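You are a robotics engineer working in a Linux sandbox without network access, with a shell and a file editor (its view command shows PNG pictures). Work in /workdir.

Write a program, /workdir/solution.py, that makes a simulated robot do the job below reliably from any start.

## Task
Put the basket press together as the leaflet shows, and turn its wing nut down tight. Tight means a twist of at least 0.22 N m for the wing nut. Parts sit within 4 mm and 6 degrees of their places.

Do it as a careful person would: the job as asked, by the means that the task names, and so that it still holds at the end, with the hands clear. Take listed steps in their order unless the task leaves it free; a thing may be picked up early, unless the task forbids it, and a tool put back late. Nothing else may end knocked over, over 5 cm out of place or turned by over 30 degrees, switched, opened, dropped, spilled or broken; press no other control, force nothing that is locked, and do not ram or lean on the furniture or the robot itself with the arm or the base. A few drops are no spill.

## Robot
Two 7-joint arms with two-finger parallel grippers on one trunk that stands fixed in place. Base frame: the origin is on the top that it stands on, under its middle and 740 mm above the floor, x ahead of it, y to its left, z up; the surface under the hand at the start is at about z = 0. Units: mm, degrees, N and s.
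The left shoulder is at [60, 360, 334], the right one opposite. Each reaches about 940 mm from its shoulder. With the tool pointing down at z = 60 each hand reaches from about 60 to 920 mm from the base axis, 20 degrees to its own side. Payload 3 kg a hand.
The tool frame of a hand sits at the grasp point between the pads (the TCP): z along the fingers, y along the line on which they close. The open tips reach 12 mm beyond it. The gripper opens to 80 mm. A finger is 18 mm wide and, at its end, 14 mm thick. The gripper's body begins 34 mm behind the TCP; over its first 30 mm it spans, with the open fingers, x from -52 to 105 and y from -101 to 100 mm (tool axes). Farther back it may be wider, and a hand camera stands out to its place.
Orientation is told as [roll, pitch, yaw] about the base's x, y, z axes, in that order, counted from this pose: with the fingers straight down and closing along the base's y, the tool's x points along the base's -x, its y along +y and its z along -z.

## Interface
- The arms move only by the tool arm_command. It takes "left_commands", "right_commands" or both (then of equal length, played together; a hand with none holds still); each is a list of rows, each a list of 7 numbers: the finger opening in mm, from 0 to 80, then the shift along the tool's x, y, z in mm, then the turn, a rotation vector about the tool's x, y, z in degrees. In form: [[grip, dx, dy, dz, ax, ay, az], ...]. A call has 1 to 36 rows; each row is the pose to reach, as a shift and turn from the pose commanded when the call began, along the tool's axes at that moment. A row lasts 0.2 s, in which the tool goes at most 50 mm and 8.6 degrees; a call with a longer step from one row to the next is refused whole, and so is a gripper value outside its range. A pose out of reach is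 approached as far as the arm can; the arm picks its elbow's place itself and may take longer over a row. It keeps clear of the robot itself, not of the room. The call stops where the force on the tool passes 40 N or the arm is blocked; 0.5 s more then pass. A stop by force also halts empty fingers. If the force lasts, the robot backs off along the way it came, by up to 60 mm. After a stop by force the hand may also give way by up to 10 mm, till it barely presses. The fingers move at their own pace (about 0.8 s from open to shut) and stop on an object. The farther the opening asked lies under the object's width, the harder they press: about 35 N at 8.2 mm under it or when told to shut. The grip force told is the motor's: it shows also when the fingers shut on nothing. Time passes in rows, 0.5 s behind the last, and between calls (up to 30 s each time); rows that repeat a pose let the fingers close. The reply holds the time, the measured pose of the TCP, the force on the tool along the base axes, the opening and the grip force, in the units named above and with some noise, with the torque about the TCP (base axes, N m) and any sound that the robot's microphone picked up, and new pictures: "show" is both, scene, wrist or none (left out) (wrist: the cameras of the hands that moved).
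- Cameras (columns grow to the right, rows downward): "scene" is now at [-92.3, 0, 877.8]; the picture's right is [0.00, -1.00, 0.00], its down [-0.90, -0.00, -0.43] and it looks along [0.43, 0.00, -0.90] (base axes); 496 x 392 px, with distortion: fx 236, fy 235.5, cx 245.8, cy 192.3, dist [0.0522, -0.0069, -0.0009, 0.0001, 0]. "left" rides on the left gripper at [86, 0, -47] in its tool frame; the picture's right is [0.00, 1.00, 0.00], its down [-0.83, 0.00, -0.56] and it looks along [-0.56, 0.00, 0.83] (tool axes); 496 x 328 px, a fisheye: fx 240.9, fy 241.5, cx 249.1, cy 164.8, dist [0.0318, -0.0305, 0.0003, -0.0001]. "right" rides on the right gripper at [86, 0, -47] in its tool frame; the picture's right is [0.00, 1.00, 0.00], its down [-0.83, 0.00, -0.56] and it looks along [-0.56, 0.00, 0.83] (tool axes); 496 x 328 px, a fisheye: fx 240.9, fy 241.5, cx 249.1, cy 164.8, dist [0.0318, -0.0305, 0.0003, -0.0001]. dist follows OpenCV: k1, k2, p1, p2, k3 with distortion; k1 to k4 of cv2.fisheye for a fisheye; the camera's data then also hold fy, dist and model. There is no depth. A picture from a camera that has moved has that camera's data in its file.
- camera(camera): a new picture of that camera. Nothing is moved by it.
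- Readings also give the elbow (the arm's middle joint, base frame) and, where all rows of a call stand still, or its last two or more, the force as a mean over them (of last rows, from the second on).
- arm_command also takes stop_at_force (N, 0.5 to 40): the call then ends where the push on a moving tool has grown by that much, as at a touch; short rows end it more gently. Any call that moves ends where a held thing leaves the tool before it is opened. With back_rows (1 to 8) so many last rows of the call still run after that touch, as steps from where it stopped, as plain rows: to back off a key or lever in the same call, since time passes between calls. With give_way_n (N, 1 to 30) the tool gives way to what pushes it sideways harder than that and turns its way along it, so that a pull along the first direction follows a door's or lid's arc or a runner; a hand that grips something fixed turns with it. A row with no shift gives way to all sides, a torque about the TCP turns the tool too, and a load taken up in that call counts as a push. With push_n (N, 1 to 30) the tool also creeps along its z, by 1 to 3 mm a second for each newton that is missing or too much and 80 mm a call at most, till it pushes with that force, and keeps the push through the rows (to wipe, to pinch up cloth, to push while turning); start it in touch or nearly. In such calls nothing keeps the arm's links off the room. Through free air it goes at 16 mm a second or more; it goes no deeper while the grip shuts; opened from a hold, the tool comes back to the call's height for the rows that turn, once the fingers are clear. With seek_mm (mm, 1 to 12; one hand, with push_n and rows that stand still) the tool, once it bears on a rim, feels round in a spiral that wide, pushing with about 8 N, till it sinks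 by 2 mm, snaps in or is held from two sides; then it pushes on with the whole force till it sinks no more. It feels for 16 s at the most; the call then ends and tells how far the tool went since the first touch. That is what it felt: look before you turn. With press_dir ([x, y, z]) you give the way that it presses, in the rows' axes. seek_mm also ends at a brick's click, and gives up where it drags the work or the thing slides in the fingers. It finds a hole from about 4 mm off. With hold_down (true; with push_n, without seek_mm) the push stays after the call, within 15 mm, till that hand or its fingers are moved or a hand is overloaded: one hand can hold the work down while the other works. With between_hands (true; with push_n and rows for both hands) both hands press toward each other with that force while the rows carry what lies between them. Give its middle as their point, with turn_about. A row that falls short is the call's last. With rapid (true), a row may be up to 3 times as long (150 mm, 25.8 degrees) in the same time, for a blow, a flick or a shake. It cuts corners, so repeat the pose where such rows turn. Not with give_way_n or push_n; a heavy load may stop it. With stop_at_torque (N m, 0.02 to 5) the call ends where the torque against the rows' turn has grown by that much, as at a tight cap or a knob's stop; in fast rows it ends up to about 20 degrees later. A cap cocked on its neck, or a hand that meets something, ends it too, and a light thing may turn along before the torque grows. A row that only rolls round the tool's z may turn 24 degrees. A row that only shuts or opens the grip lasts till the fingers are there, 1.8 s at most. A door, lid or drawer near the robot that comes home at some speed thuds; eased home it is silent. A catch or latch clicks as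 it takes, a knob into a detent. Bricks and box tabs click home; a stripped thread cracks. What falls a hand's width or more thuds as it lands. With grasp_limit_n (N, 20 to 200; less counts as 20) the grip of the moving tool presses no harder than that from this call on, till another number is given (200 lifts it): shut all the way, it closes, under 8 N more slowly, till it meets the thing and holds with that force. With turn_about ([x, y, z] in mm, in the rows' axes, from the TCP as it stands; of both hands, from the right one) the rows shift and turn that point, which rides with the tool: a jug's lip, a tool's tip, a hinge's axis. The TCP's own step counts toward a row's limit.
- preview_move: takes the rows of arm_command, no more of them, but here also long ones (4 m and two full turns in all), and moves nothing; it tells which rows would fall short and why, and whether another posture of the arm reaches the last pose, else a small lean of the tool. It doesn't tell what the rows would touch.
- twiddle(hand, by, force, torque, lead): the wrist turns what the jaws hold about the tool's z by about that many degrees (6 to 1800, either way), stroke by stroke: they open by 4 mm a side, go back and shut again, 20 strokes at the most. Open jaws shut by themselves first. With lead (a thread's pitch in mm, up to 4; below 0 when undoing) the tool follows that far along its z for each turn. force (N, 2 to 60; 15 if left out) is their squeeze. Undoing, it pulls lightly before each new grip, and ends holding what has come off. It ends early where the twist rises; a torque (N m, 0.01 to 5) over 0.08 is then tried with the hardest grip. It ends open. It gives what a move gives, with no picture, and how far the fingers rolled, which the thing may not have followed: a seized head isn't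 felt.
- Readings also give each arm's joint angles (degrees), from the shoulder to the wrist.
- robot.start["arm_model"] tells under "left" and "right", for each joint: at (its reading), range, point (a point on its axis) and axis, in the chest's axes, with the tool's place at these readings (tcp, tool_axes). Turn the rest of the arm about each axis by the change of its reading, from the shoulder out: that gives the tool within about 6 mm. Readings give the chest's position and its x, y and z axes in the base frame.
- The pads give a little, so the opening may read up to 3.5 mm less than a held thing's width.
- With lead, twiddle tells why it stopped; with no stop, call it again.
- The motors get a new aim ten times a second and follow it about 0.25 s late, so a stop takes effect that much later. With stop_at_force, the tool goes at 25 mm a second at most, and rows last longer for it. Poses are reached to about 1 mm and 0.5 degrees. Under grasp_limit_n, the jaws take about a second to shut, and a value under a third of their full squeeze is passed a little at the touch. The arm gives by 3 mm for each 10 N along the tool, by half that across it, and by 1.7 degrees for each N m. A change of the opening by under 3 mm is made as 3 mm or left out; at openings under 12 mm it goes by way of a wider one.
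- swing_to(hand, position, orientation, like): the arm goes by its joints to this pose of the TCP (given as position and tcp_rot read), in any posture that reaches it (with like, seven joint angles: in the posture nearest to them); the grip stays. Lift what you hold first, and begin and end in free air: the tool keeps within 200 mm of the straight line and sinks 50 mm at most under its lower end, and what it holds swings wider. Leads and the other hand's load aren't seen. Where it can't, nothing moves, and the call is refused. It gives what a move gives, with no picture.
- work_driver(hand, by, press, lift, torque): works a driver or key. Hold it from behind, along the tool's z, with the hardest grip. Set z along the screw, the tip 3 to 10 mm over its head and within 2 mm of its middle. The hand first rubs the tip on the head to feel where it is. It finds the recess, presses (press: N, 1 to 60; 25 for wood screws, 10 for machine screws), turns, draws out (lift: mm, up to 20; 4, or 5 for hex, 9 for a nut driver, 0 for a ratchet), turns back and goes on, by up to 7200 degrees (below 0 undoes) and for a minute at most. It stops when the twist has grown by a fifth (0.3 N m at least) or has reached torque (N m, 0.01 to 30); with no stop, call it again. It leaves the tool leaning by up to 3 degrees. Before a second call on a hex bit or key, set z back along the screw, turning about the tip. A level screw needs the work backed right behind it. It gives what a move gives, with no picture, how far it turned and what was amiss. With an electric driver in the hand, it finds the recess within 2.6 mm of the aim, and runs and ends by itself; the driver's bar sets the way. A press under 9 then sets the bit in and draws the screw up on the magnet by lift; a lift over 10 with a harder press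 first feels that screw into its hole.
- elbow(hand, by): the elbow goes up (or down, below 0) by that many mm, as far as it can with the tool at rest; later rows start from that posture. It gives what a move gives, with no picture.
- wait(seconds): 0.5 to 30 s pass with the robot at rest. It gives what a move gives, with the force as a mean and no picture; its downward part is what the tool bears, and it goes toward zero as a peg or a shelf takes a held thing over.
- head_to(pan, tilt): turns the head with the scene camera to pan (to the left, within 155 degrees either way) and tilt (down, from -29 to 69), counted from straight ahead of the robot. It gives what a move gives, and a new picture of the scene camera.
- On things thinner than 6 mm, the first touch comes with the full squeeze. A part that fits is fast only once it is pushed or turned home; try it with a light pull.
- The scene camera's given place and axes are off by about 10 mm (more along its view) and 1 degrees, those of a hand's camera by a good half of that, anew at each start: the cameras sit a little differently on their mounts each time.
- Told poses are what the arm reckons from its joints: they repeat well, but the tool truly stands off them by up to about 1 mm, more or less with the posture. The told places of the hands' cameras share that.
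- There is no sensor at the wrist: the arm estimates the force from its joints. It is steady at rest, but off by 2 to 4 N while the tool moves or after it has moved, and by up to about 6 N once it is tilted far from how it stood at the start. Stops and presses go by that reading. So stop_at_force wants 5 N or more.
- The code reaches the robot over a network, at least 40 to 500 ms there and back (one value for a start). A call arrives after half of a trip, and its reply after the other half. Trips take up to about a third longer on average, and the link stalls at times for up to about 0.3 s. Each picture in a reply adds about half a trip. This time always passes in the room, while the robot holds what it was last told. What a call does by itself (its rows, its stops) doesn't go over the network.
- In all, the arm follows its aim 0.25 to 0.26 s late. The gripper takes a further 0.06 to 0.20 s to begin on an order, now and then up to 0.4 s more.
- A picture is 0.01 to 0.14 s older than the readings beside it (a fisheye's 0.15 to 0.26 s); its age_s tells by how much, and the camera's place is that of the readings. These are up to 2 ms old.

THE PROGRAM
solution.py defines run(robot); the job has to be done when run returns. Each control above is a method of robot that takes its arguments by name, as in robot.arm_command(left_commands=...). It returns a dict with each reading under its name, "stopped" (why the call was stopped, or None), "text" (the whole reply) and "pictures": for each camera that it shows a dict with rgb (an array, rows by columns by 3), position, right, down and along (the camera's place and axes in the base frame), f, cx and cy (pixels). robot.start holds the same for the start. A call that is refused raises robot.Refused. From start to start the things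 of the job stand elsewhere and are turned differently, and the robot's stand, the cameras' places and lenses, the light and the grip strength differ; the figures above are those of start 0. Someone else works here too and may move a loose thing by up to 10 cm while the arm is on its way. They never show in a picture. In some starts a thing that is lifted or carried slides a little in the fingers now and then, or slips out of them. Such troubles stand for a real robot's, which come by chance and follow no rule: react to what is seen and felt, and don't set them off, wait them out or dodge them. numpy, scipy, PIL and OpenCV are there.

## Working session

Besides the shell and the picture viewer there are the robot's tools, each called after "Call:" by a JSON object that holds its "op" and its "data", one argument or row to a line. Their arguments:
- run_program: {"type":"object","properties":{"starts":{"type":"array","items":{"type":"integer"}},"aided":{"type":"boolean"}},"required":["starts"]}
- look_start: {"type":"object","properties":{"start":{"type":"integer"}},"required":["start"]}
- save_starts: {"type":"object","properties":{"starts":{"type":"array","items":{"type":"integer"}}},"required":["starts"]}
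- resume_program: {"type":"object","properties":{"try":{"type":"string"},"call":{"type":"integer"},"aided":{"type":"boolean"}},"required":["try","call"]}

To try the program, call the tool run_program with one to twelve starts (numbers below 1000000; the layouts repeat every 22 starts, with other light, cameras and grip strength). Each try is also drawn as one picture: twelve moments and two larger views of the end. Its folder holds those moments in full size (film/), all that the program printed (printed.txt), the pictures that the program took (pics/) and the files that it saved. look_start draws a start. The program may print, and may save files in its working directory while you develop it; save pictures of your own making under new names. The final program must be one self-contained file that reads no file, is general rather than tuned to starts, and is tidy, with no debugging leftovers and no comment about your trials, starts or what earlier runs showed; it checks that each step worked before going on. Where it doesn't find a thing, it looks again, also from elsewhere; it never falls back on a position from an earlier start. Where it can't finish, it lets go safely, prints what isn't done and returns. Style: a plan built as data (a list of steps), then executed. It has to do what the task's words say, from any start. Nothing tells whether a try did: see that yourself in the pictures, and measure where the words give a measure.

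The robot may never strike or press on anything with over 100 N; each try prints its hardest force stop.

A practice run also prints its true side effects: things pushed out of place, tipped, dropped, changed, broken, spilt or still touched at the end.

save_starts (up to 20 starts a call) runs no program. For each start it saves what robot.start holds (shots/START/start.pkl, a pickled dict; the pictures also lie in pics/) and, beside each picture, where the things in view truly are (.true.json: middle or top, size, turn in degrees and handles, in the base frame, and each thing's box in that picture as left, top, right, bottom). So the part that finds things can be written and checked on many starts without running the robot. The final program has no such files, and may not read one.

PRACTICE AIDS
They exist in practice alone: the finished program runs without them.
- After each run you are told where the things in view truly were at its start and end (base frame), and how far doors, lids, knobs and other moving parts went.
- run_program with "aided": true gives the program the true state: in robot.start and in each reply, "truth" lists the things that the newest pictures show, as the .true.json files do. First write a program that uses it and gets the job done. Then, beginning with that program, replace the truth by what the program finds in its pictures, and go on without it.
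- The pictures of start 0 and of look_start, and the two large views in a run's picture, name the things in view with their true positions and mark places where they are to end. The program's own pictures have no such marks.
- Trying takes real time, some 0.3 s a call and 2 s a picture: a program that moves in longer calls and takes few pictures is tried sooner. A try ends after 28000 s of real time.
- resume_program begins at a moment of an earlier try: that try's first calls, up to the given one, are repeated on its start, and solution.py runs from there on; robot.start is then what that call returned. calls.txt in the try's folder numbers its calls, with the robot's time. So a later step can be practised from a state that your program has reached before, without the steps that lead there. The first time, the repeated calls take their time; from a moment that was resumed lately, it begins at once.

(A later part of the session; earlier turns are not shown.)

```bash
cd /workdir && ls -la . src dev runs && cat dev/build.sh && cat src/00_head.py src/10_shapes.py
```

```text
.:
total 68
drwxr-xr-x  8 agent agent  4096 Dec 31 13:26 .
drwxr-xr-x 22 root  root   4096 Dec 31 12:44 ..
drwxr-xr-x  2 agent agent  4096 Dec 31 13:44 dev
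drwxr-xr-x  2 agent agent  4096 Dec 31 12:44 pics
drwxr-xr-x 17 agent agent  4096 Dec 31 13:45 runs
drwxr-xr-x 30 agent agent  4096 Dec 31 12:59 shots
-rw-r--r--  1 agent agent 34891 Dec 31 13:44 solution.py
drwxr-xr-x  2 agent agent  4096 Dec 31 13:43 src
drwxr-xr-x  3 agent agent  4096 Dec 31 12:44 start0

dev:
total 80
drwxr-xr-x 2 agent agent  4096 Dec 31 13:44 .
drwxr-xr-x 8 agent agent  4096 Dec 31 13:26 ..
-rw-r--r-- 1 agent agent  1653 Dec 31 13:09 base0.py
-rwxr-xr-x 1 agent agent   369 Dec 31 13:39 build.sh
-rw-r--r-- 1 agent agent  2554 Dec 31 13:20 cam0.py
-rw-r--r-- 1 agent agent  2541 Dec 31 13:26 dims.py
-rw-r--r-- 1 agent agent   722 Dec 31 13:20 kin0.py
-rw-r--r-- 1 agent agent 33520 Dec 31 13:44 lib.py
-rw-r--r-- 1 agent agent   494 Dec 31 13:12 mont.py
-rw-r--r-- 1 agent agent   890 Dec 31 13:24 rect.py
-rw-r--r-- 1 agent agent  2048 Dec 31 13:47 util.py
-rw-r--r-- 1 agent agent  1369 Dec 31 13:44 x_survey.py

runs:
total 68
drwxr-xr-x 17 agent agent 4096 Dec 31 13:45 .
drwxr-xr-x  8 agent agent 4096 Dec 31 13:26 ..
drwxr-xr-x  4 agent agent 4096 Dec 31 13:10 003_start0
drwxr-xr-x  4 agent agent 4096 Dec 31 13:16 004_start0
drwxr-xr-x  4 agent agent 4096 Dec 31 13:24 005_start0
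drwxr-xr-x  4 agent agent 4096 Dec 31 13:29 006_start0
drwxr-xr-x  4 agent agent 4096 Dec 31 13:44 007_start0
drwxr-xr-x  4 agent agent 4096 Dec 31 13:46 008_start1
drwxr-xr-x  4 agent agent 4096 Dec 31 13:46 008_start14
drwxr-xr-x  4 agent agent 4096 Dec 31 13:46 008_start15
drwxr-xr-x  4 agent agent 4096 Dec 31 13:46 008_start16
drwxr-xr-x  4 agent agent 4096 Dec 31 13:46 008_start17
drwxr-xr-x  4 agent agent 4096 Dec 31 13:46 008_start18
drwxr-xr-x  4 agent agent 4096 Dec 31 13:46 008_start2
drwxr-xr-x  4 agent agent 4096 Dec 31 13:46 008_start3
drwxr-xr-x  4 agent agent 4096 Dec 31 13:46 008_start7
drwxr-xr-x  4 agent agent 4096 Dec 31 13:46 008_start9

src:
total 52
drwxr-xr-x 2 agent agent  4096 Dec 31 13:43 .
drwxr-xr-x 8 agent agent  4096 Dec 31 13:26 ..
-rw-r--r-- 1 agent agent  2311 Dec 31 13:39 00_head.py
-rw-r--r-- 1 agent agent  5697 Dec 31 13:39 10_shapes.py
-rw-r--r-- 1 agent agent  5901 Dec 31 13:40 20_body.py
-rw-r--r-- 1 agent agent 12346 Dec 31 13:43 30_vision.py
-rw-r--r-- 1 agent agent  7257 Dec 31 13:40 40_motion.py
#!/bin/bash
# build.sh [extra files]: joins src/*.py (and extras) into solution.py; always refreshes dev/lib.py
cd /workdir
python3 - "$@" <<'P'
import glob,sys
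t='\n\n\n'.join(open(f).read().strip('\n') for f in sorted(glob.glob('src/*.py')))+'\n'
open('dev/lib.py','w').write(t)
open('solution.py','w').write(t+''.join('\n\n'+open(f).read() for f in sys.argv[1:]))
P
"""Puts the basket press together as its leaflet shows and turns the wing nut down tight.

Things are found by matching the edges of their shapes in the cameras' pictures. For each part a grasp is
planned that suits both the place where it lies and its seat. The job itself is the list PLAN at the end.
Units: mm, degrees, N, N m. A pose is a 4 x 4 matrix, in the base frame unless said otherwise.
"""
import math
from collections import namedtuple

import cv2
import numpy as np
from scipy.spatial.transform import Rotation


class Trouble(Exception):
    """A step did not work as planned."""


# ---------------------------------------------------------------- poses

def frame(position=(0, 0, 0), axes=np.eye(3)):
    pose = np.eye(4)
    pose[:3, :3], pose[:3, 3] = axes, position
    return pose


def shift(x=0.0, y=0.0, z=0.0):
    return frame((x, y, z))


def turn(x=0.0, y=0.0, z=0.0):
    return frame(axes=Rotation.from_rotvec([x, y, z], degrees=True).as_matrix())


def step_of(six):
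    """The pose, or poses, made of a shift and a rotation vector."""
    six = np.asarray(six, float)
    pose = np.zeros(six.shape[:-1] + (4, 4))
    pose[..., :3, :3] = Rotation.from_rotvec(six[..., 3:], degrees=True).as_matrix()
    pose[..., :3, 3], pose[..., 3, 3] = six[..., :3], 1.0
    return pose


def six_of(pose):
    return np.r_[pose[:3, 3], Rotation.from_matrix(pose[:3, :3]).as_rotvec(degrees=True)]


def inverse(pose):
    return frame(-pose[:3, 3] @ pose[:3, :3], pose[:3, :3].T)


def placed(pose, points):
    """Points given in a pose (or in each of many poses), seen from outside."""
    return np.asarray(points, float) @ np.swapaxes(pose[..., :3, :3], -1, -2) + pose[..., None, :3, 3]


def norm(vectors):
    return np.linalg.norm(vectors, axis=-1)


def unit(vectors):
    return vectors / (norm(vectors)[..., None] + 1e-12)


def angle_between(a, b):
    return math.degrees(math.acos(np.clip(np.dot(a, b), -1, 1)))


def tilt_of(pose):
    return angle_between(pose[:3, 2], (0, 0, 1))


FINGERS_DOWN = turn(y=180)


def tool_pose(position, orientation):
    return frame(position, Rotation.from_euler("xyz", orientation, degrees=True).as_matrix()) @ FINGERS_DOWN


def orientation_of(pose):
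    return Rotation.from_matrix((pose @ FINGERS_DOWN)[:3, :3]).as_euler("xyz", degrees=True)
# ---------------------------------------------------------------- shapes

def circle(radius, z):
    """Edge samples of a circle about the z axis: rows of a point and its tangent."""
    a = np.linspace(0, 2 * np.pi, int(np.clip(1.6 * radius, 14, 56)), endpoint=False)
    return np.c_[radius * np.cos(a), radius * np.sin(a), np.full_like(a, z), -np.sin(a), np.cos(a), 0 * a]


def line(start, end, count=None):
    start, way = np.asarray(start, float), np.subtract(end, start, dtype=float)
    count = count or int(np.clip(norm(way) / 3.5, 2, 20))
    return np.c_[start + np.outer((np.arange(count) + 1) / (count + 1), way), np.tile(unit(way), (count, 1))]


def loop(corners):
    return np.vstack([line(a, b) for a, b in zip(corners, np.roll(corners, -1, axis=0))])


class Tube:
    """A cylinder about the z axis, with a bore if its inner radius is above zero."""

    def __init__(self, inner, outer, low, high):
        self.inner, self.outer, self.low, self.high = inner, outer, low, high
        self.edges = np.vstack([circle(r, z) for r in (inner, outer) if r for z in (low, high)])

    def distance(self, points):
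        r = np.hypot(points[..., 0], points[..., 1])
        across = np.maximum(r - self.outer, self.inner - r) if self.inner else r - self.outer
        along = np.maximum(points[..., 2] - self.high, self.low - points[..., 2])
        return np.where((across > 0) & (along > 0), np.hypot(across, along), np.maximum(across, along))

    def contour(self, eye):
        """The two lines along which a look from the eye grazes the wall."""
        far = math.hypot(eye[0], eye[1])
        if far <= self.outer:
            return []
        middle, half = math.atan2(eye[1], eye[0]), math.acos(self.outer / far)
        feet = [(self.outer * math.cos(a), self.outer * math.sin(a)) for a in (middle - half, middle + half)]
        return [line((*foot, self.low), (*foot, self.high)) for foot in feet]


class Prism:
    """A convex polygon in the x-z plane, drawn out along y."""

    def __init__(self, polygon, y_from, y_to):
        ends = [np.array([(x, y, z) for x, z in polygon], float) for y in (y_from, y_to)]
        self.edges = np.vstack([loop(ends[0]), loop(ends[1])] + [line(a, b) for a, b in zip(*ends)])
        sides = unit(np.cross(np.roll(ends[0], -1, axis=0) - ends[0], (0, 1, 0)))
        sides *= np.sign(((ends[0] - ends[0].mean(0)) * sides).sum(1))[:, None]
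        self.normals = np.vstack([sides, (0, -1, 0), (0, 1, 0)])
        self.offsets = np.r_[(sides * ends[0]).sum(1), -y_from, y_to]

    def distance(self, points):
        heights = self.normals @ points.reshape(-1, 3).T - self.offsets[:, None]
        return heights.max(0).reshape(points.shape[:-1])

    def contour(self, eye):
        return []


def box(x_from, x_to, y_from, y_to, low, high):
    return Prism([(x_from, low), (x_to, low), (x_to, high), (x_from, high)], y_from, y_to)


class Shape:
    """Solids, and the edges that they show in a picture."""

    def __init__(self, solids, edges=None):
        self.solids = solids
        self.surface = np.vstack([solid.edges[:, :3] for solid in solids])
        self.edges = np.vstack(edges or [solid.edges for solid in solids])
        self.radius = norm(self.surface).max() + 2

    def distance(self, points):
        return np.minimum.reduce([solid.distance(points) for solid in self.solids])

    def outline(self, eye):
        return np.vstack([self.edges] + [edge for solid in self.solids for edge in solid.contour(eye)])


def distance_to(things, points, limit=60.0):
    """How far each point is from the nearest of some (shape, pose) pairs, up to a limit."""
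    flat = points.reshape(-1, 3)
    nearest = np.full(len(flat), limit)
    for shape, pose in things:
        way = flat - pose[:3, 3]
        near = np.einsum("ij,ij->i", way, way) < (shape.radius + limit) ** 2
        if near.any():
            nearest[near] = np.minimum(nearest[near], shape.distance(way[near] @ pose[:3, :3]))
    return nearest.reshape(points.shape[:-1])


# The press has its origin on the table under the spindle; every loose part has it in its middle.
FLOOR_Z, RING_Z, SPINDLE_TOP, SLOT_RADIUS = 24.0, 45.5, 154.0, 47.0
SLOTS = [turn(z=45 * k) @ shift(y=SLOT_RADIUS) for k in range(8)]
SLOT_MOUTH = [(-14.7, -5.1, 43.4), (14.7, -5.1, 43.4), (14.7, 5.1, 43.4), (-14.7, 5.1, 43.4)]
PLANK_TOP = [(-94.5, -84.5, 18), (94.5, -84.5, 18), (94.5, 84.5, 18), (-94.5, 84.5, 18)]
PRESS = Shape(
    [box(-94.5, 94.5, -84.5, 84.5, 0, 18), Tube(71.6, 76.8, 18, 43.5), Tube(38.3, 58.1, 18, RING_Z),
     Tube(0, 4.8, FLOOR_Z, SPINDLE_TOP)],
    [loop(PLANK_TOP), circle(71.6, 43.5), circle(76.8, 43.5), circle(38.3, RING_Z), circle(58.1, RING_Z),
     circle(3.4, SPINDLE_TOP)] + [loop(placed(slot, SLOT_MOUTH)) for slot in SLOTS])
PRESS.solids[2].high = 43.4
PLATE = Shape([Tube(0, 36, -15, -1.5), Tube(0, 16, -1.5, 15)],
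              [circle(36, -15), circle(36, -1.5), circle(16, -1.5), circle(16, 15), circle(5.7, 15)])
BLOCK = Shape([Tube(0, 19, -35, 35)], [circle(r, z) for r in (8.5, 19) for z in (-35, 35)])
COLLAR = Shape([Tube(0, 16, -5, 5)], [circle(r, z) for r in (6.5, 16) for z in (-5, 5)])
HOOP = Shape([Tube(43, 59, 4, 7), Tube(55, 59, -7, 4)], [circle(43, 7), circle(59, 7), circle(59, -7)])
STAVE = Shape([box(-14, 14, -4.5, 4.5, -42.5, 42.5)])
WING = [(11, -9.5), (29, -4.5), (29, 13.5), (21, 13.5), (11, 6)]
NUT = Shape([Tube(4.8, 12, -13.5, 6.5), Prism(WING, -4, 4), Prism([(-x, z) for x, z in WING], -4, 4)])
BOARD = Shape([box(-145, 145, -120, 120, 0, 10)])
LEAFLET = Shape([Prism([(-96, 0), (96, 0), (45, 265)], -210, 210)],
                [loop([(-96, -210, 0), (-96, 210, 0), (45, 210, 265), (45, -210, 265)])])
```

```bash
cd /workdir && cat src/20_body.py src/30_vision.py
```

```text
# ---------------------------------------------------------------- the robot's body

# The left arm is the mirror image of the right one. Joints and links are given for the right arm stretched
# upward, from its shoulder: a joint as its axis (1 is y, 2 is z) and its offset from the joint before it.
SHOULDER = np.array([60.0, -360.0, 334.0])
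JOINTS = [(2, (0, 0, 0)), (1, (0, 0, 0)), (2, (0, 0, 316)), (1, (82.5, 0, 0)), (2, (-82.5, 0, 384)),
          (1, (0, 0, 0)), (2, (-88, 0, 207))]
JOINT_RANGE = np.array([(-164, 164), (-99, 99), (-164, 164), (6, 174), (-164, 164), (-33, 179), (-209, 119)])
MIRROR = {"right": np.eye(4), "left": np.diag([1.0, -1, 1, 1])}
OTHER = {"left": "right", "right": "left"}
# Balls that cover the arm: link, middle in that link's frame, radius. The last link's frame is the tool's.
BALLS = np.array(
    [(0, 0, -72, 0, 57), (0, 0, -25, -30, 60), (1, 0, 72, 0, 57), (1, 0, 25, 50, 60), (1, 0, 0, 120, 60),
     (1, 0, 0, 170, 60), (2, 0, 0, -100, 60), (2, 15, 10, -55, 55), (2, 82, 58, 0, 55), (3, 0, -58, 0, 55),
     (3, 0, 0, 0, 55), (3, -70, -10, 55, 55), (3, -82, 0, 100, 58), (4, 0, 0, -220, 58), (4, 0, 45, -175, 48),
     (4, 0, 80, -125, 36), (4, 0, 90, -70, 36), (4, 0, 75, 0, 54), (5, 0, 0, 0, 50), (5, -85, 0, 15, 48),
     (5, -85, 0, -35, 50), (6, 0, 0, -140, 48), (6, 38, -50, -128, 28), (6, -38, 0, -60, 26),
     (6, 55, 0, -82, 14), (6, 93, 0, -60, 20), (6, 0, -42, -12, 26), (6, 0, 42, -12, 26), (6, 0, 0, -10, 24)]
    + [(6, 0, y, z, 34) for y in (-75, -25, 25, 75) for z in (-58, -90)], float)
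BALL_LINK, BALL_RADIUS = BALLS[:, 0].astype(int), BALLS[:, 4]
COLUMN = Shape([Tube(0, 72, 0, 40), Tube(0, 58, 40, 334), box(-160, 0, -95, 95, 0, 100)])
MAST = Shape([Tube(0, 70, 0, 150), Tube(0, 35, 150, 900)])
TRUNK = [(COLUMN, shift(60, -360)), (COLUMN, shift(60, 360)), (MAST, np.eye(4))]
CAMERA_MOUNT = frame((86.5, 0, -47.3), np.array([(0, 1, 0), (-0.8274, 0, -0.5616), (-0.5616, 0, 0.8274)]).T)


def spin(axis, degrees):
    """Rotation matrices about y (axis 1) or z (axis 2), for an array of angles."""
    a = np.radians(degrees)
    i, j = (2, 0) if axis == 1 else (0, 1)
    out = np.zeros(np.shape(a) + (3, 3))
    out[..., axis, axis] = 1
    out[..., i, i] = out[..., j, j] = np.cos(a)
    out[..., j, i], out[..., i, j] = np.sin(a), -np.sin(a)
    return out


def link_poses(hand, postures):
    """The poses of the seven links, for each row of joint angles."""
    pose, links = frame(SHOULDER), []
    for (axis, offset), angles in zip(JOINTS, np.atleast_2d(postures).T):
        joint = np.tile(frame(offset), (len(angles), 1, 1))
        joint[:, :3, :3] = spin(axis, angles)
        pose = pose @ joint
        links.append(pose)
    return MIRROR[hand] @ np.stack(links, axis=1) @ MIRROR[hand]


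def arm_balls(hand, postures):
    links = link_poses(hand, postures)[:, BALL_LINK]
    return np.einsum("pbij,bj->pbi", links[..., :3, :3], BALLS[:, 1:4] @ MIRROR[hand][:3, :3]) + links[..., :3, 3]


def postures_for(hand, pose):
    """All postures that give the tool this pose, with the last joint taken in small steps."""
    pose = MIRROR[hand] @ pose @ MIRROR[hand]
    q7 = np.tile(np.arange(*JOINT_RANGE[6], 1.5), 2)
    branch = np.repeat([1, -1], len(q7) // 2)
    link6 = pose[:3, :3] @ spin(2, -q7)
    wrist = pose[:3, 3] - link6 @ JOINTS[6][1] - SHOULDER
    upper, fore = np.add(JOINTS[2][1], JOINTS[3][1]), np.array(JOINTS[4][1])
    straight = angle_between(unit(upper), unit(fore))
    with np.errstate(invalid="ignore"):
        bend = (norm(wrist) ** 2 - upper @ upper - fore @ fore) / (2 * norm(upper) * norm(fore))
        q4 = straight + np.degrees(np.arccos(bend))
        in4, in6 = spin(1, -q4) @ upper + fore, np.einsum("pij,pi->pj", link6, wrist)
        q6 = np.degrees(branch * np.arccos(in4[:, 2] / np.hypot(in6[:, 0], in6[:, 2]))
                        - np.arctan2(in6[:, 0], in6[:, 2]))
    in5 = np.einsum("pij,pj->pi", spin(1, q6), in6)
    q5 = np.degrees(np.arctan2(0, in4[:, 0]) - np.arctan2(in5[:, 1], in5[:, 0]))
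    link3 = link6 @ spin(1, -q6) @ spin(2, -q5) @ spin(1, -q4)
    q1 = np.degrees(np.arctan2(link3[:, 1, 2], link3[:, 0, 2]))
    q2 = np.degrees(np.arccos(np.clip(link3[:, 2, 2], -1, 1)))
    q3 = np.degrees(np.arctan2(link3[:, 2, 1], -link3[:, 2, 0]))
    found = np.r_[np.c_[q1, q2, q3, q4, q5, q6, q7], np.c_[q1 + 180, -q2, q3 + 180, q4, q5, q6, q7]]
    found[:, :6] = (found[:, :6] + 180) % 360 - 180
    return found[((found > JOINT_RANGE[:, 0]) & (found < JOINT_RANGE[:, 1])).all(1)]


def grid(xs, ys, zs):
    return np.stack(np.meshgrid(xs, ys, zs), axis=-1).reshape(-1, 3).astype(float)


HAND_BODY = np.vstack(
    [grid(np.linspace(-18, 18, 7), np.linspace(-100, 100, 33), [-34]),
     grid([-22, 22], np.linspace(-102, 102, 27), [-44]), grid([-28, 28], np.linspace(-102, 102, 15), [-62, -90]),
     grid([-52, -44, -36, -28], np.linspace(-17, 17, 5), [-42]), grid([-52], [-17, 0, 17], [-60, -78]),
     placed(CAMERA_MOUNT, grid([-13, 0, 13], [-13, 0, 13], [0, -13, -27])),
     line((25, 0, -88), (85, 0, -64), 10)[:, :3]])


def finger_points(opening):
    half = np.vstack([grid([-9, 0, 9], [0, 7, 14], [-5, 4, 12]), grid([-10, 0, 10], [10, 23], [-17]),
                      grid([-10, 0, 10], [14, 26], [-28])]) + (0, opening / 2, 0)
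    return np.vstack([half, half * (1, -1, 1)])


def fingers(opening):
    """The fingers as the hand's camera sees them; the edges are those of the black pads."""
    solids, edges = [], []
    for side in (-1, 1):
        def y(depth):
            return side * (opening / 2 + depth)
        solids += [box(-9, 9, *sorted((y(0), y(15))), -5.5, 11.5), box(-10, 10, *sorted((y(8), y(27))), -34, -5.5)]
        edges += [line((8.75, y(9.5), -4), (8.75, y(9.5), 10.5), 12), line((8.75, y(1), 10.8), (8.75, y(9), 10.8), 8),
                  line((-8.75, y(1), -4.2), (-8.75, y(7), -4.2), 6)]
    return Shape(solids, edges)
# ---------------------------------------------------------------- seeing

SIGHT_STEPS = np.r_[1, 2, 3.5, np.arange(5, 60, 2.5), np.arange(60, 200, 5.0)]


def sample(image, pixels, method=cv2.INTER_LINEAR):
    """The image's values at a two-dimensional array of pixel positions."""
    return cv2.remap(image, pixels.astype(np.float32), None, method)


class View:
    """A picture, with its lens and the pose of its camera (eye)."""

    def __init__(self, picture, told_mount=None, mount=None, opening=None):
        self.lens, self.rgb, self.opening = picture, picture["rgb"], opening
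        axes = Rotation.from_matrix(np.c_[picture["right"], picture["down"], picture["along"]]).as_matrix()
        self.eye, self.own = frame(picture["position"], axes), []
        if mount is not None:
            self.tool = self.eye @ inverse(told_mount)
            self.eye, self.own = self.tool @ mount, [(fingers(opening), self.tool)]
        self.smooth = cv2.GaussianBlur(self.rgb.astype(np.float32), (0, 0), 0.7)
        rows, columns = np.indices(self.rgb.shape[:2])
        self.valid = np.hypot(columns - picture["cx"], rows - picture["cy"]) < 1.08 * picture["f"]
        self.valid[:3] = self.valid[-3:] = self.valid[:, :3] = self.valid[:, -3:] = False
        # Edge strength (0 to 1) and twice the edge's direction, as a vector for each pixel.
        level = np.log(self.smooth + 25)
        gx, gy = (cv2.Scharr(level, cv2.CV_32F, *order) / 32 for order in ((1, 0), (0, 1)))
        field = np.dstack([(gx * gx - gy * gy).sum(2), 2 * (gx * gy).sum(2)])
        self.field = field * (self.valid / ((gx * gx + gy * gy).sum(2) + 0.04 ** 2))[..., None]

    def project(self, points, eye=None):
        eye = self.eye if eye is None else eye
        local = (points - eye[:3, 3]) @ eye[:3, :3]
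        off_axis, k = np.hypot(local[..., 0], local[..., 1]) + 1e-9, self.lens["dist"]
        if self.lens["model"] == "fisheye":
            t = np.arctan2(off_axis, local[..., 2]).clip(max=1.5)
            bend = np.polyval([k[3], k[2], k[1], k[0], 1], t * t)
        else:
            t = (off_axis / local[..., 2].clip(min=1)).clip(max=2)
            bend = np.polyval([k[4], k[1], k[0], 1], t * t)
        scale = (t * bend / off_axis)[..., None] * (self.lens["f"], self.lens["fy"])
        return local[..., :2] * scale + (self.lens["cx"], self.lens["cy"])

    def shows(self, points):
        u, v = np.rint(self.project(points)).astype(int).T
        return self.valid[v.clip(0, self.valid.shape[0] - 1), u.clip(0, self.valid.shape[1] - 1)]

    def hidden(self, points, things):
        way = self.eye[:3, 3] - points
        steps = np.minimum(SIGHT_STEPS, norm(way)[:, None])
        sight = points[:, None] + unit(way)[:, None] * steps[..., None]
        return distance_to(things, sight, 1.0).min(1) < -0.15

    def edges_of(self, shape, pose, others=()):
        """The shape's edge samples that this view shows, and how many it would show with nothing in the way."""
        edges = shape.outline(placed(inverse(pose), [self.eye[:3, 3]])[0])
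        edges = edges[~self.hidden(placed(pose, edges[:, :3]), [(shape, pose)])]
        points = placed(pose, edges[:, :3])
        blockers = [thing for thing in list(others) + self.own if thing[0] is not shape or thing[1] is not pose]
        return edges[self.shows(points) & ~self.hidden(points, blockers)], len(edges)

    def draw(self, edges, poses):
        """Where edge samples fall in the picture, and their normals there."""
        pixels = self.project(placed(poses, edges[:, :3]))
        along = unit(self.project(placed(poses, edges[:, :3] + 0.2 * edges[:, 3:])) - pixels)
        return pixels, along[..., ::-1] * (-1, 1)

    def support(self, edges, poses, blur=0.0):
        """For each pose, how well the picture shows an edge of the right direction at each sample, summed."""
        pixels, normals = self.draw(edges, poses)
        seen = sample(cv2.GaussianBlur(self.field, (0, 0), blur) if blur else self.field, pixels)
        nx, ny = normals[..., 0], normals[..., 1]
        return (seen[..., 0] * (nx * nx - ny * ny) + seen[..., 1] * 2 * nx * ny).sum(1)

    def match(self, edges, pose, reach):
        """Pairs edge samples with the picture's edges: the points, the edges' pixels, normals and weights."""
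        pixels, normals = self.draw(edges, pose)
        offsets = np.arange(-reach - 1, reach + 1.01, 0.25)
        across = sample(self.smooth, pixels[:, None] + normals[:, None] * offsets[:, None], cv2.INTER_CUBIC)
        slope = norm(across[:, 4:] - across[:, :-4]) / (across.mean((1, 2)) + 25)[:, None]
        before, here, after, offsets = slope[:, :-2], slope[:, 1:-1], slope[:, 2:], offsets[3:-3]
        strength = here ** 2 / (here ** 2 + 0.06 ** 2) * ((here >= before) & (here > after))
        best = np.arange(len(edges)), (strength * np.sqrt(here) * np.exp(-(offsets / reach) ** 2)).argmax(1)
        fine = (after - before)[best] / (2 * (2 * here - before - after)[best] + 1e-6)
        found = pixels + normals * (offsets[best[1]] + 0.25 * fine.clip(-1, 1))[:, None]
        return edges[:, :3], found, normals, strength[best]

    def misfit(self, match, pose, eye=None):
        points, found, normals, _ = match
        return ((self.project(placed(pose, points), eye) - found) * normals).sum(1)


def least_misfit(misfit, weights, values, spread, tolerance):
    """Robust Gauss-Newton steps on values that are expected within spread of zero."""
    for _ in range(3):
        errors = misfit(values)
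        slopes = np.stack([misfit(values + 0.01 * step) - errors for step in np.eye(len(values))], axis=1) / 0.01
        weighted = slopes.T * (weights / (1 + (errors / tolerance) ** 2))
        values = values - np.linalg.solve(weighted @ slopes + np.diag(spread ** -2.0),
                                          weighted @ errors + values / spread ** 2)
    return values


def sightings(shape, pose, views, others):
    """The views that show the shape with the edges that they show, and the count to measure support by."""
    seen = [(view, *view.edges_of(shape, pose, others)) for view in views]
    count = max(sum(len(edges) for _, edges, _ in seen), 0.4 * max(whole for _, _, whole in seen))
    return [(view, edges) for view, edges, _ in seen if len(edges)], count


def likeness(shape, pose, views, others=()):
    """Near 1 where the views show the shape at this pose, near 0 where they don't."""
    seen, count = sightings(shape, pose, views, others)
    return float(sum(view.support(edges, pose[None])[0] for view, edges in seen) / count)


def track(shape, guess, spread, views, others=(), rounds=4):
    """The shape's pose and likeness, within about spread (shift and turn, in its own axes) of a guess."""
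    spread, six, random = np.asarray(spread, float), np.zeros(6), np.random.default_rng(0)
    for k in range(rounds):
        seen, _ = sightings(shape, guess @ step_of(six), views, others)
        trials = six + np.r_[np.zeros((1, 6)), random.normal(size=(400, 6))] * spread * 0.6 ** k
        support = sum(view.support(edges[::1 + len(edges) // 150], guess @ step_of(trials), 2.0 * 0.6 ** k)
                      for view, edges in seen)
        six = trials[np.argmax(support - 0.1 * ((trials / spread) ** 2).sum(1))]
    seen, _ = sightings(shape, guess @ step_of(six), views, others)
    for reach in (4, 3, 2, 1.5) if seen else ():
        matches = [(view, view.match(edges, guess @ step_of(six), reach)) for view, edges in seen]

        def misfit(values):
            pose = guess @ step_of(values)
            return np.concatenate([view.misfit(match, pose) for view, match in matches])
        six = least_misfit(misfit, np.concatenate([match[3] for _, match in matches]), six, spread, reach / 3)
    pose = guess @ step_of(six)
    return pose, likeness(shape, pose, views, others)


class Chart:
    """A view's edge field as a camera at the same place would have it when looking straight down."""

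    SIZE, FOCUS = 900, 250.0

    def __init__(self, view):
        self.view, self.eye = view, view.eye[:3, 3]
        slopes = (np.indices((self.SIZE, self.SIZE)) - self.SIZE / 2) / self.FOCUS
        pixels = view.project(self.eye + 300 * np.dstack([slopes[0], slopes[1], -np.ones_like(slopes[0])]))
        field = sample(cv2.GaussianBlur(view.field, (0, 0), 1.0), pixels).view(np.complex64)[..., 0]
        normal = np.sqrt(field)
        gx, gy = ((step[..., 0] * normal.real + step[..., 1] * normal.imag) for step in np.gradient(pixels, axis=(0, 1)))
        self.field = ((gx + 1j * gy) ** 2 / (gx * gx + gy * gy + 1e-12) * abs(field)).astype(np.complex64)
        self.field[[0, -1]] = self.field[:, [0, -1]] = 0

    def support(self, shape, rest, xs, ys):
        """The mean support for the shape in a resting pose at each place of a small grid, and this view's weight."""
        edges, whole = self.view.edges_of(shape, shift(xs.mean(), ys.mean()) @ rest)
        if len(edges) < 0.3 * whole:
            return 0.0, 0.0
        weight, edges = len(edges) / whole, edges[::1 + len(edges) // 70]
        points, tangents = placed(rest, edges[:, :3]) - self.eye, edges[:, 3:] @ rest[:3, :3].T
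        along = unit(tangents[:, :2] - points[:, :2] * (tangents[:, 2:] / points[:, 2:]))
        i, j = (np.rint((points[:, [k]] + places) * self.FOCUS / -points[:, 2:] + self.SIZE / 2)
                .astype(int).clip(0, self.SIZE - 1) for k, places in enumerate((xs, ys)))
        facing = (-(along[:, 0] - 1j * along[:, 1]) ** 2).astype(np.complex64)
        return np.tensordot(facing, self.field[i[:, :, None], j[:, None, :]], 1).real / len(edges), weight


def search(shape, rests, area, views, count=8, pitch=3.0):
    """The likeliest poses of a shape that lies in one of the resting poses somewhere in the area."""
    charts, tile, found = [Chart(view) for view in views], 30 * pitch, []
    for x in np.arange(area[0], area[1], tile):
        for y in np.arange(area[2], area[3], tile):
            xs, ys = np.arange(x, min(x + tile, area[1]), pitch), np.arange(y, min(y + tile, area[3]), pitch)
            for rest in rests:
                votes = [chart.support(shape, rest, xs, ys) for chart in charts]
                weight = sum(w for _, w in votes)
                if weight:
                    score = sum(support * w for support, w in votes) / (weight + 0.5)
                    i, j = np.unravel_index(score.argmax(), score.shape)
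                    found.append((score[i, j], shift(xs[i], ys[j]) @ rest))
    best = []
    for _, pose in sorted(found, key=lambda item: -item[0]):
        if len(best) < count and sum(norm(pose[:3, 3] - other[:3, 3]) < 25 for other in best) < 2:
            best.append(pose)
    return best


def fit_mount(mount, views, press=None):
    """The camera's true pose on its hand, from the fingers and, if given, the press in its views."""
    spread = np.array([5, 5, 5, 0.6, 0.6, 0.6, 5, 5, 0.5, 0.05, 0.05, 3])
    values = np.zeros(12)
    for reach in (5, 4, 3, 2, 1.5):
        matches = []
        for view in views:
            view.eye = view.tool @ mount @ step_of(values[:6])
            matches.append((view, view.match(view.own[0][0].edges, view.tool, reach), view.tool))
            if press is not None:
                pose = press @ step_of(values[6:])
                matches.append((view, view.match(view.edges_of(PRESS, pose)[0][::2], pose, reach), None))

        def misfit(trial):
            camera = mount @ step_of(trial[:6])
            return np.concatenate([view.misfit(match, press @ step_of(trial[6:]) if pose is None else pose,
                                               view.tool @ camera) for view, match, pose in matches])
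        values = least_misfit(misfit, np.concatenate([m[3] for _, m, _ in matches]), values, spread, reach / 3)
    mount = mount @ step_of(values[:6])
    for view in views:
        view.eye = view.tool @ mount
    return mount


def mount_from_fingers(mount, views):
    """The camera's pose on its hand, searched for by where the pads stand in its views."""
    steps = np.arange(-18, 18.1, 1.2)
    shifts = step_of(np.c_[grid(steps, steps, steps), np.zeros((len(steps) ** 3, 3))])
    support = sum(view.support(view.own[0][0].edges, view.tool @ shifts, 1.0) for view in views)
    return fit_mount(inverse(shifts[support.argmax()]) @ mount, views)
```

```bash
cd /workdir && cat src/40_motion.py dev/util.py dev/x_survey.py
```

```text
# ---------------------------------------------------------------- moving

EASY_POSTURE = np.array([0, -10, 0, 130, 0, 60, -45])
PARKED = np.array([-35, -20, 0, 125, 0, 75, -45])
Thing = namedtuple("Thing", "shape pose")


class Cell:
    """The robot, what it knows of the things round it, and moves that keep clear of them."""

    def __init__(self, robot):
        self.robot, self.reply = robot, robot.start
        self.things, self.held = {}, {}
        self.grip = {hand: 80.0 for hand in OTHER}
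        self.told_mount = {hand: inverse(self.tool(hand)) @ View(robot.start["pictures"][hand]).eye for hand in OTHER}
        self.mount = dict(self.told_mount)

    def tool(self, hand):
        return tool_pose(self.reply[hand + "_position"], self.reply[hand + "_tcp_rot"])

    def posture(self, hand):
        return np.array(self.reply[hand + "_joint angles"], float)

    def opening(self, hand):
        return self.reply[hand + "_gripper_width"]

    def others(self, *names):
        return [thing for name, thing in self.things.items() if name not in names]

    def look(self, hand):
        picture = self.robot.camera(camera=hand)["pictures"][hand]
        return View(picture, self.told_mount[hand], self.mount[hand], self.opening(hand))

    def move(self, hand, pose=None, grip=None, pace=25.0, rest=1, **options):
        """Goes straight to a pose at pace mm a row and rests there for some rows. Tells why it stopped short."""
        self.grip[hand] = self.grip[hand] if grip is None else float(np.clip(grip, 0, 80))
        six = np.zeros(6) if pose is None else six_of(inverse(self.tool(hand)) @ pose)
        count = min(36 - rest, max(1, math.ceil(norm(six[:3]) / pace), math.ceil(norm(six[3:]) / 8)))
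        rows = [[self.grip[hand], *(six * min(1, k / count)).tolist()] for k in range(1, count + rest + 1)]
        self.reply = self.robot.arm_command(**{hand + "_commands": rows}, **options)
        return self.reply["stopped"]

    def clearance(self, hand, postures, at_work=False):
        """For each posture, by how much the arm is clear of all else. At work the hand may come near things."""
        balls = arm_balls(hand, postures)
        outer, inner = BALL_LINK >= 5, BALL_LINK <= 1
        swept = (BALL_LINK >= 2) & ~(at_work & (BALL_LINK == 6) & (BALLS[:, 3] > -100))
        other = arm_balls(OTHER[hand], PARKED if at_work else self.posture(OTHER[hand]))[0]
        room = np.minimum(distance_to(self.others(), balls[:, swept], 110.0), balls[:, swept, 2])
        own = norm(balls[:, outer, None] - balls[:, None, inner]) - BALL_RADIUS[inner]
        gaps = [room - BALL_RADIUS[swept] - 10,
                own.min(2) - BALL_RADIUS[outer] - 10,
                distance_to(TRUNK, balls[:, BALL_LINK >= 2], 110.0) - BALL_RADIUS[BALL_LINK >= 2] - 10,
                (norm(balls[:, :, None] - other) - BALL_RADIUS).min(2) - BALL_RADIUS - 40]
        if hand in self.held and not at_work:
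            shape, pose = self.held[hand]
            load = placed(link_poses(hand, postures)[:, 6] @ pose, shape.surface[::4])
            gaps.append(np.minimum(distance_to(self.others() + TRUNK, load), load[..., 2]) - 10)
        return np.hstack(gaps).min(1)

    def choose_posture(self, hand, poses):
        """The easiest posture for the first of some poses from which the arm can go on to the rest, and its cost."""
        later = cost = None
        for pose in poses[::-1]:
            postures = postures_for(hand, pose)
            to_limit = np.minimum(postures - JOINT_RANGE[:, 0], JOINT_RANGE[:, 1] - postures)
            own = (((postures - EASY_POSTURE) / (90, 70, 60, 90, 70, 90, 150)) ** 2).sum(1)
            own += (2 * np.exp(-to_limit / (10, 10, 10, 3, 10, 10, 15))).sum(1)
            postures, own = postures[own < 12], own[own < 12]
            if not len(postures):
                return None, np.inf
            gap = self.clearance(hand, postures, at_work=True)
            own += np.where(gap < 0, np.inf, 3 * np.exp(-gap.clip(0) / 10))
            if later is not None:
                own = own + (cost + (norm(postures[:, None] - later) / 50) ** 2).min(1)
            later, cost = postures, own
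        return later[cost.argmin()], cost.min() / len(poses)

    def route(self, hand, goal):
        """Postures that lead from the present one to the goal with everything clear."""
        start = self.posture(hand)
        allowed = np.minimum(self.clearance(hand, np.array([start, goal])) - 2, 5)

        def clear(way):
            path = np.vstack([np.linspace(a, b, 2 + int(abs(b - a).max() / 3)) for a, b in zip(way, way[1:])])
            gone = np.r_[0, np.cumsum(norm(np.diff(link_poses(hand, path)[:, 6, :3, 3], axis=0)))]
            needed = np.minimum(allowed[0] + gone / 8, allowed[1] + (gone[-1] - gone) / 8).clip(max=8)
            return (self.clearance(hand, path) >= needed).all()

        def raised(posture, height):
            pose = shift(z=height) @ link_poses(hand, posture)[0, 6]
            postures = np.vstack([postures_for(hand, pose), EASY_POSTURE])
            return postures[norm(postures - posture).argmin()]
        ways, random = [[]], np.random.default_rng(0)
        for height in (60, 120, 200):
            ways += [[raised((start + goal) / 2, height)], [raised(start, height)], [raised(goal, height)],
                     [raised(start, height), raised(goal, height)]]
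        ways += [[(start + goal + EASY_POSTURE) / 3 + random.normal(size=7) * 20] for _ in range(60)]
        for between in ways:
            if clear([start, *between, goal]):
                return [*between, goal]
        raise Trouble(f"no clear way for the {hand} arm")

    def travel(self, hand, goal):
        """Brings the arm to a posture."""
        for posture in self.route(hand, goal):
            start = self.posture(hand)
            hops = math.ceil((abs(posture - start) / (60, 45, 60, 45, 90, 90, 180)).max() - 0.01)
            for like in np.linspace(start, posture, hops + 1)[1:]:
                pose = link_poses(hand, like)[0, 6]
                try:
                    self.reply = self.robot.swing_to(hand=hand, position=pose[:3, 3].tolist(), like=like.tolist(),
                                                     orientation=orientation_of(pose).tolist())
                except self.robot.Refused as refusal:
                    raise Trouble(f"the {hand} arm may not go on: {refusal}")
                if self.reply["stopped"]:
                    raise Trouble(f"the {hand} arm was stopped: {self.reply['stopped']}")

    def go(self, hand, *poses):
        """Brings the tool to the first of some poses, in a posture that suits all of them."""
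        posture, cost = self.choose_posture(hand, poses)
        if not np.isfinite(cost):
            raise Trouble(f"the {hand} hand does not reach {poses[0][:3, 3].round()}")
        self.travel(OTHER[hand], PARKED)
        self.travel(hand, posture)


def viewpoint(target, distance, heading, lean):
    """The tool pose whose camera looks at the target toward a heading, leaning so far from straight down."""
    axes = turn(z=heading) @ turn(y=34 - lean) @ FINGERS_DOWN
    return shift(*target) @ frame(axes=(axes @ CAMERA_MOUNT)[:3, :3]) @ shift(z=-distance) @ inverse(CAMERA_MOUNT)
import sys,pickle,time,json,glob; sys.path.insert(0,'/workdir/dev')
from lib import *
np.set_printoptions(precision=2,suppress=True,linewidth=170)
def truth(s):
    seen={}
    for c in ['scene','left','right']:
        for t in json.load(open(f'/workdir/shots/{s}/pics/000_{c}.true.json'))['things']: seen[(t['name'],tuple(t['centre']))]=t
    return list(seen.values())
def overlay(view,things,sc=2,crop=None,others=()):
    im=cv2.resize(view.rgb,None,fx=sc,fy=sc,interpolation=cv2.INTER_CUBIC)
    for sh,p in things:
        e,_=view.edges_of(sh,p,[t for t in list(things)+list(others) if t[1] is not p])
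        for u,v in (view.project(placed(p,e[:,:3]))+.5)*sc-.5:
            cv2.circle(im,(int(round(u)),int(round(v))),1 if sc>2 else 0,(0,255,0),-1)
    if crop is not None:
        c=((view.project(np.array([crop[0]]))[0])*sc).astype(int);w=crop[1]
        im=cv2.copyMakeBorder(im,w,w,w,w,0)[c[1]+w//2:c[1]+w//2+w,c[0]+w//2:c[0]+w//2+w]
    return im[::-1,::-1] if view.own else im
def save(ims,cols,f='/tmp/m1.png'):
    h=max(i.shape[0] for i in ims);w=max(i.shape[1] for i in ims)
    W=np.zeros((h*((len(ims)+cols-1)//cols),w*cols,3),'uint8')
    for k,i in enumerate(ims): W[h*(k//cols):h*(k//cols)+i.shape[0],w*(k%cols):w*(k%cols)+i.shape[1]]=i
    cv2.imwrite(f,W[...,::-1])
def surveys():
    for f in sorted(glob.glob('/workdir/runs/00[78]_start*/survey.pkl'),key=lambda f:int(f.split('start')[1].split('/')[0])):
        yield int(f.split('start')[1].split('/')[0]),pickle.load(open(f,'rb'))
def calibrated(D,h):
    S=[d for d in D['data'] if d['h']==h];tm=S[0]['told']
    V=[View(d['pic'],tm,tm,d['w']) for d in S]
    m=mount_from_fingers(tm,V[:4])
    c=[t for t in D['start']['truth'] if t['name']=='basket press'][0]['centre']
    P=search(PRESS,[turn(z=a) for a in range(0,180,6)],(c[0]-40,c[0]+40,c[1]-40,c[1]+40),V[:1],1)[0]
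    P,sc=track(PRESS,P,[3,3,.3,.05,.05,3],V[:4])
    m2=fit_mount(m,V[:4],P)
    for v in V: v.eye=v.tool@m2
    P,sc=track(PRESS,P,[1,1,.3,.05,.05,1],V[:4],rounds=0)
    return V,m,m2,P,sc
import pickle
def run(robot):
    c=Cell(robot); data=[]
    v=View(robot.start['pictures']['scene'])
    for name,sh,rests,area,sp in (('press',PRESS,[turn(z=a) for a in range(0,180,10)],(120,480,-240,160),[5,5,.1,.1,.1,4]),('leaflet',LEAFLET,[turn(z=a) for a in range(-9,10,3)],(480,720,-240,160),[8,8,.1,.1,.1,2])):
        c.things[name]=Thing(sh,max([track(sh,p,sp,[v]) for p in search(sh,rests,area,[v],3,4.)],key=lambda r:r[1])[0])
    P=c.things['press'].pose[:3,3]+(0,0,60)
    def see(h,tag,*a):
        T=viewpoint(*a)
        try:
            q,cost=c.choose_posture(h,[T]); c.go(h,T)
        except Trouble as e:
            print('TROUBLE',h,tag,a,e); return
        r=robot.camera(camera=h)
        data.append(dict(h=h,tag=tag,pic=r['pictures'][h],w=c.opening(h),told=c.told_mount[h],truth=r['truth']))
    for h,s in (('left',-1),('right',1)):
        for hd,lean,d in ((0,10,230),(60*s,35,200),(120*s,15,230),(-20*s,-15,220)): see(h,'press',P,d,hd,lean)
        if h=='left':
            for t,hd,lean in (((350,170,50),0,10),((350,330,50),0,-15),((370,280,50),-90,15)): see(h,'rack',t,260,hd,lean)
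        else:
            for t,lean in (((250,-230,10),-10),((430,-250,10),10),((440,-460,10),5),((250,-460,10),-15)): see(h,'parts',t,300,0,lean)
    c.travel('right',PARKED)
    pickle.dump(dict(data=data,start=robot.start),open('survey.pkl','wb'))
```

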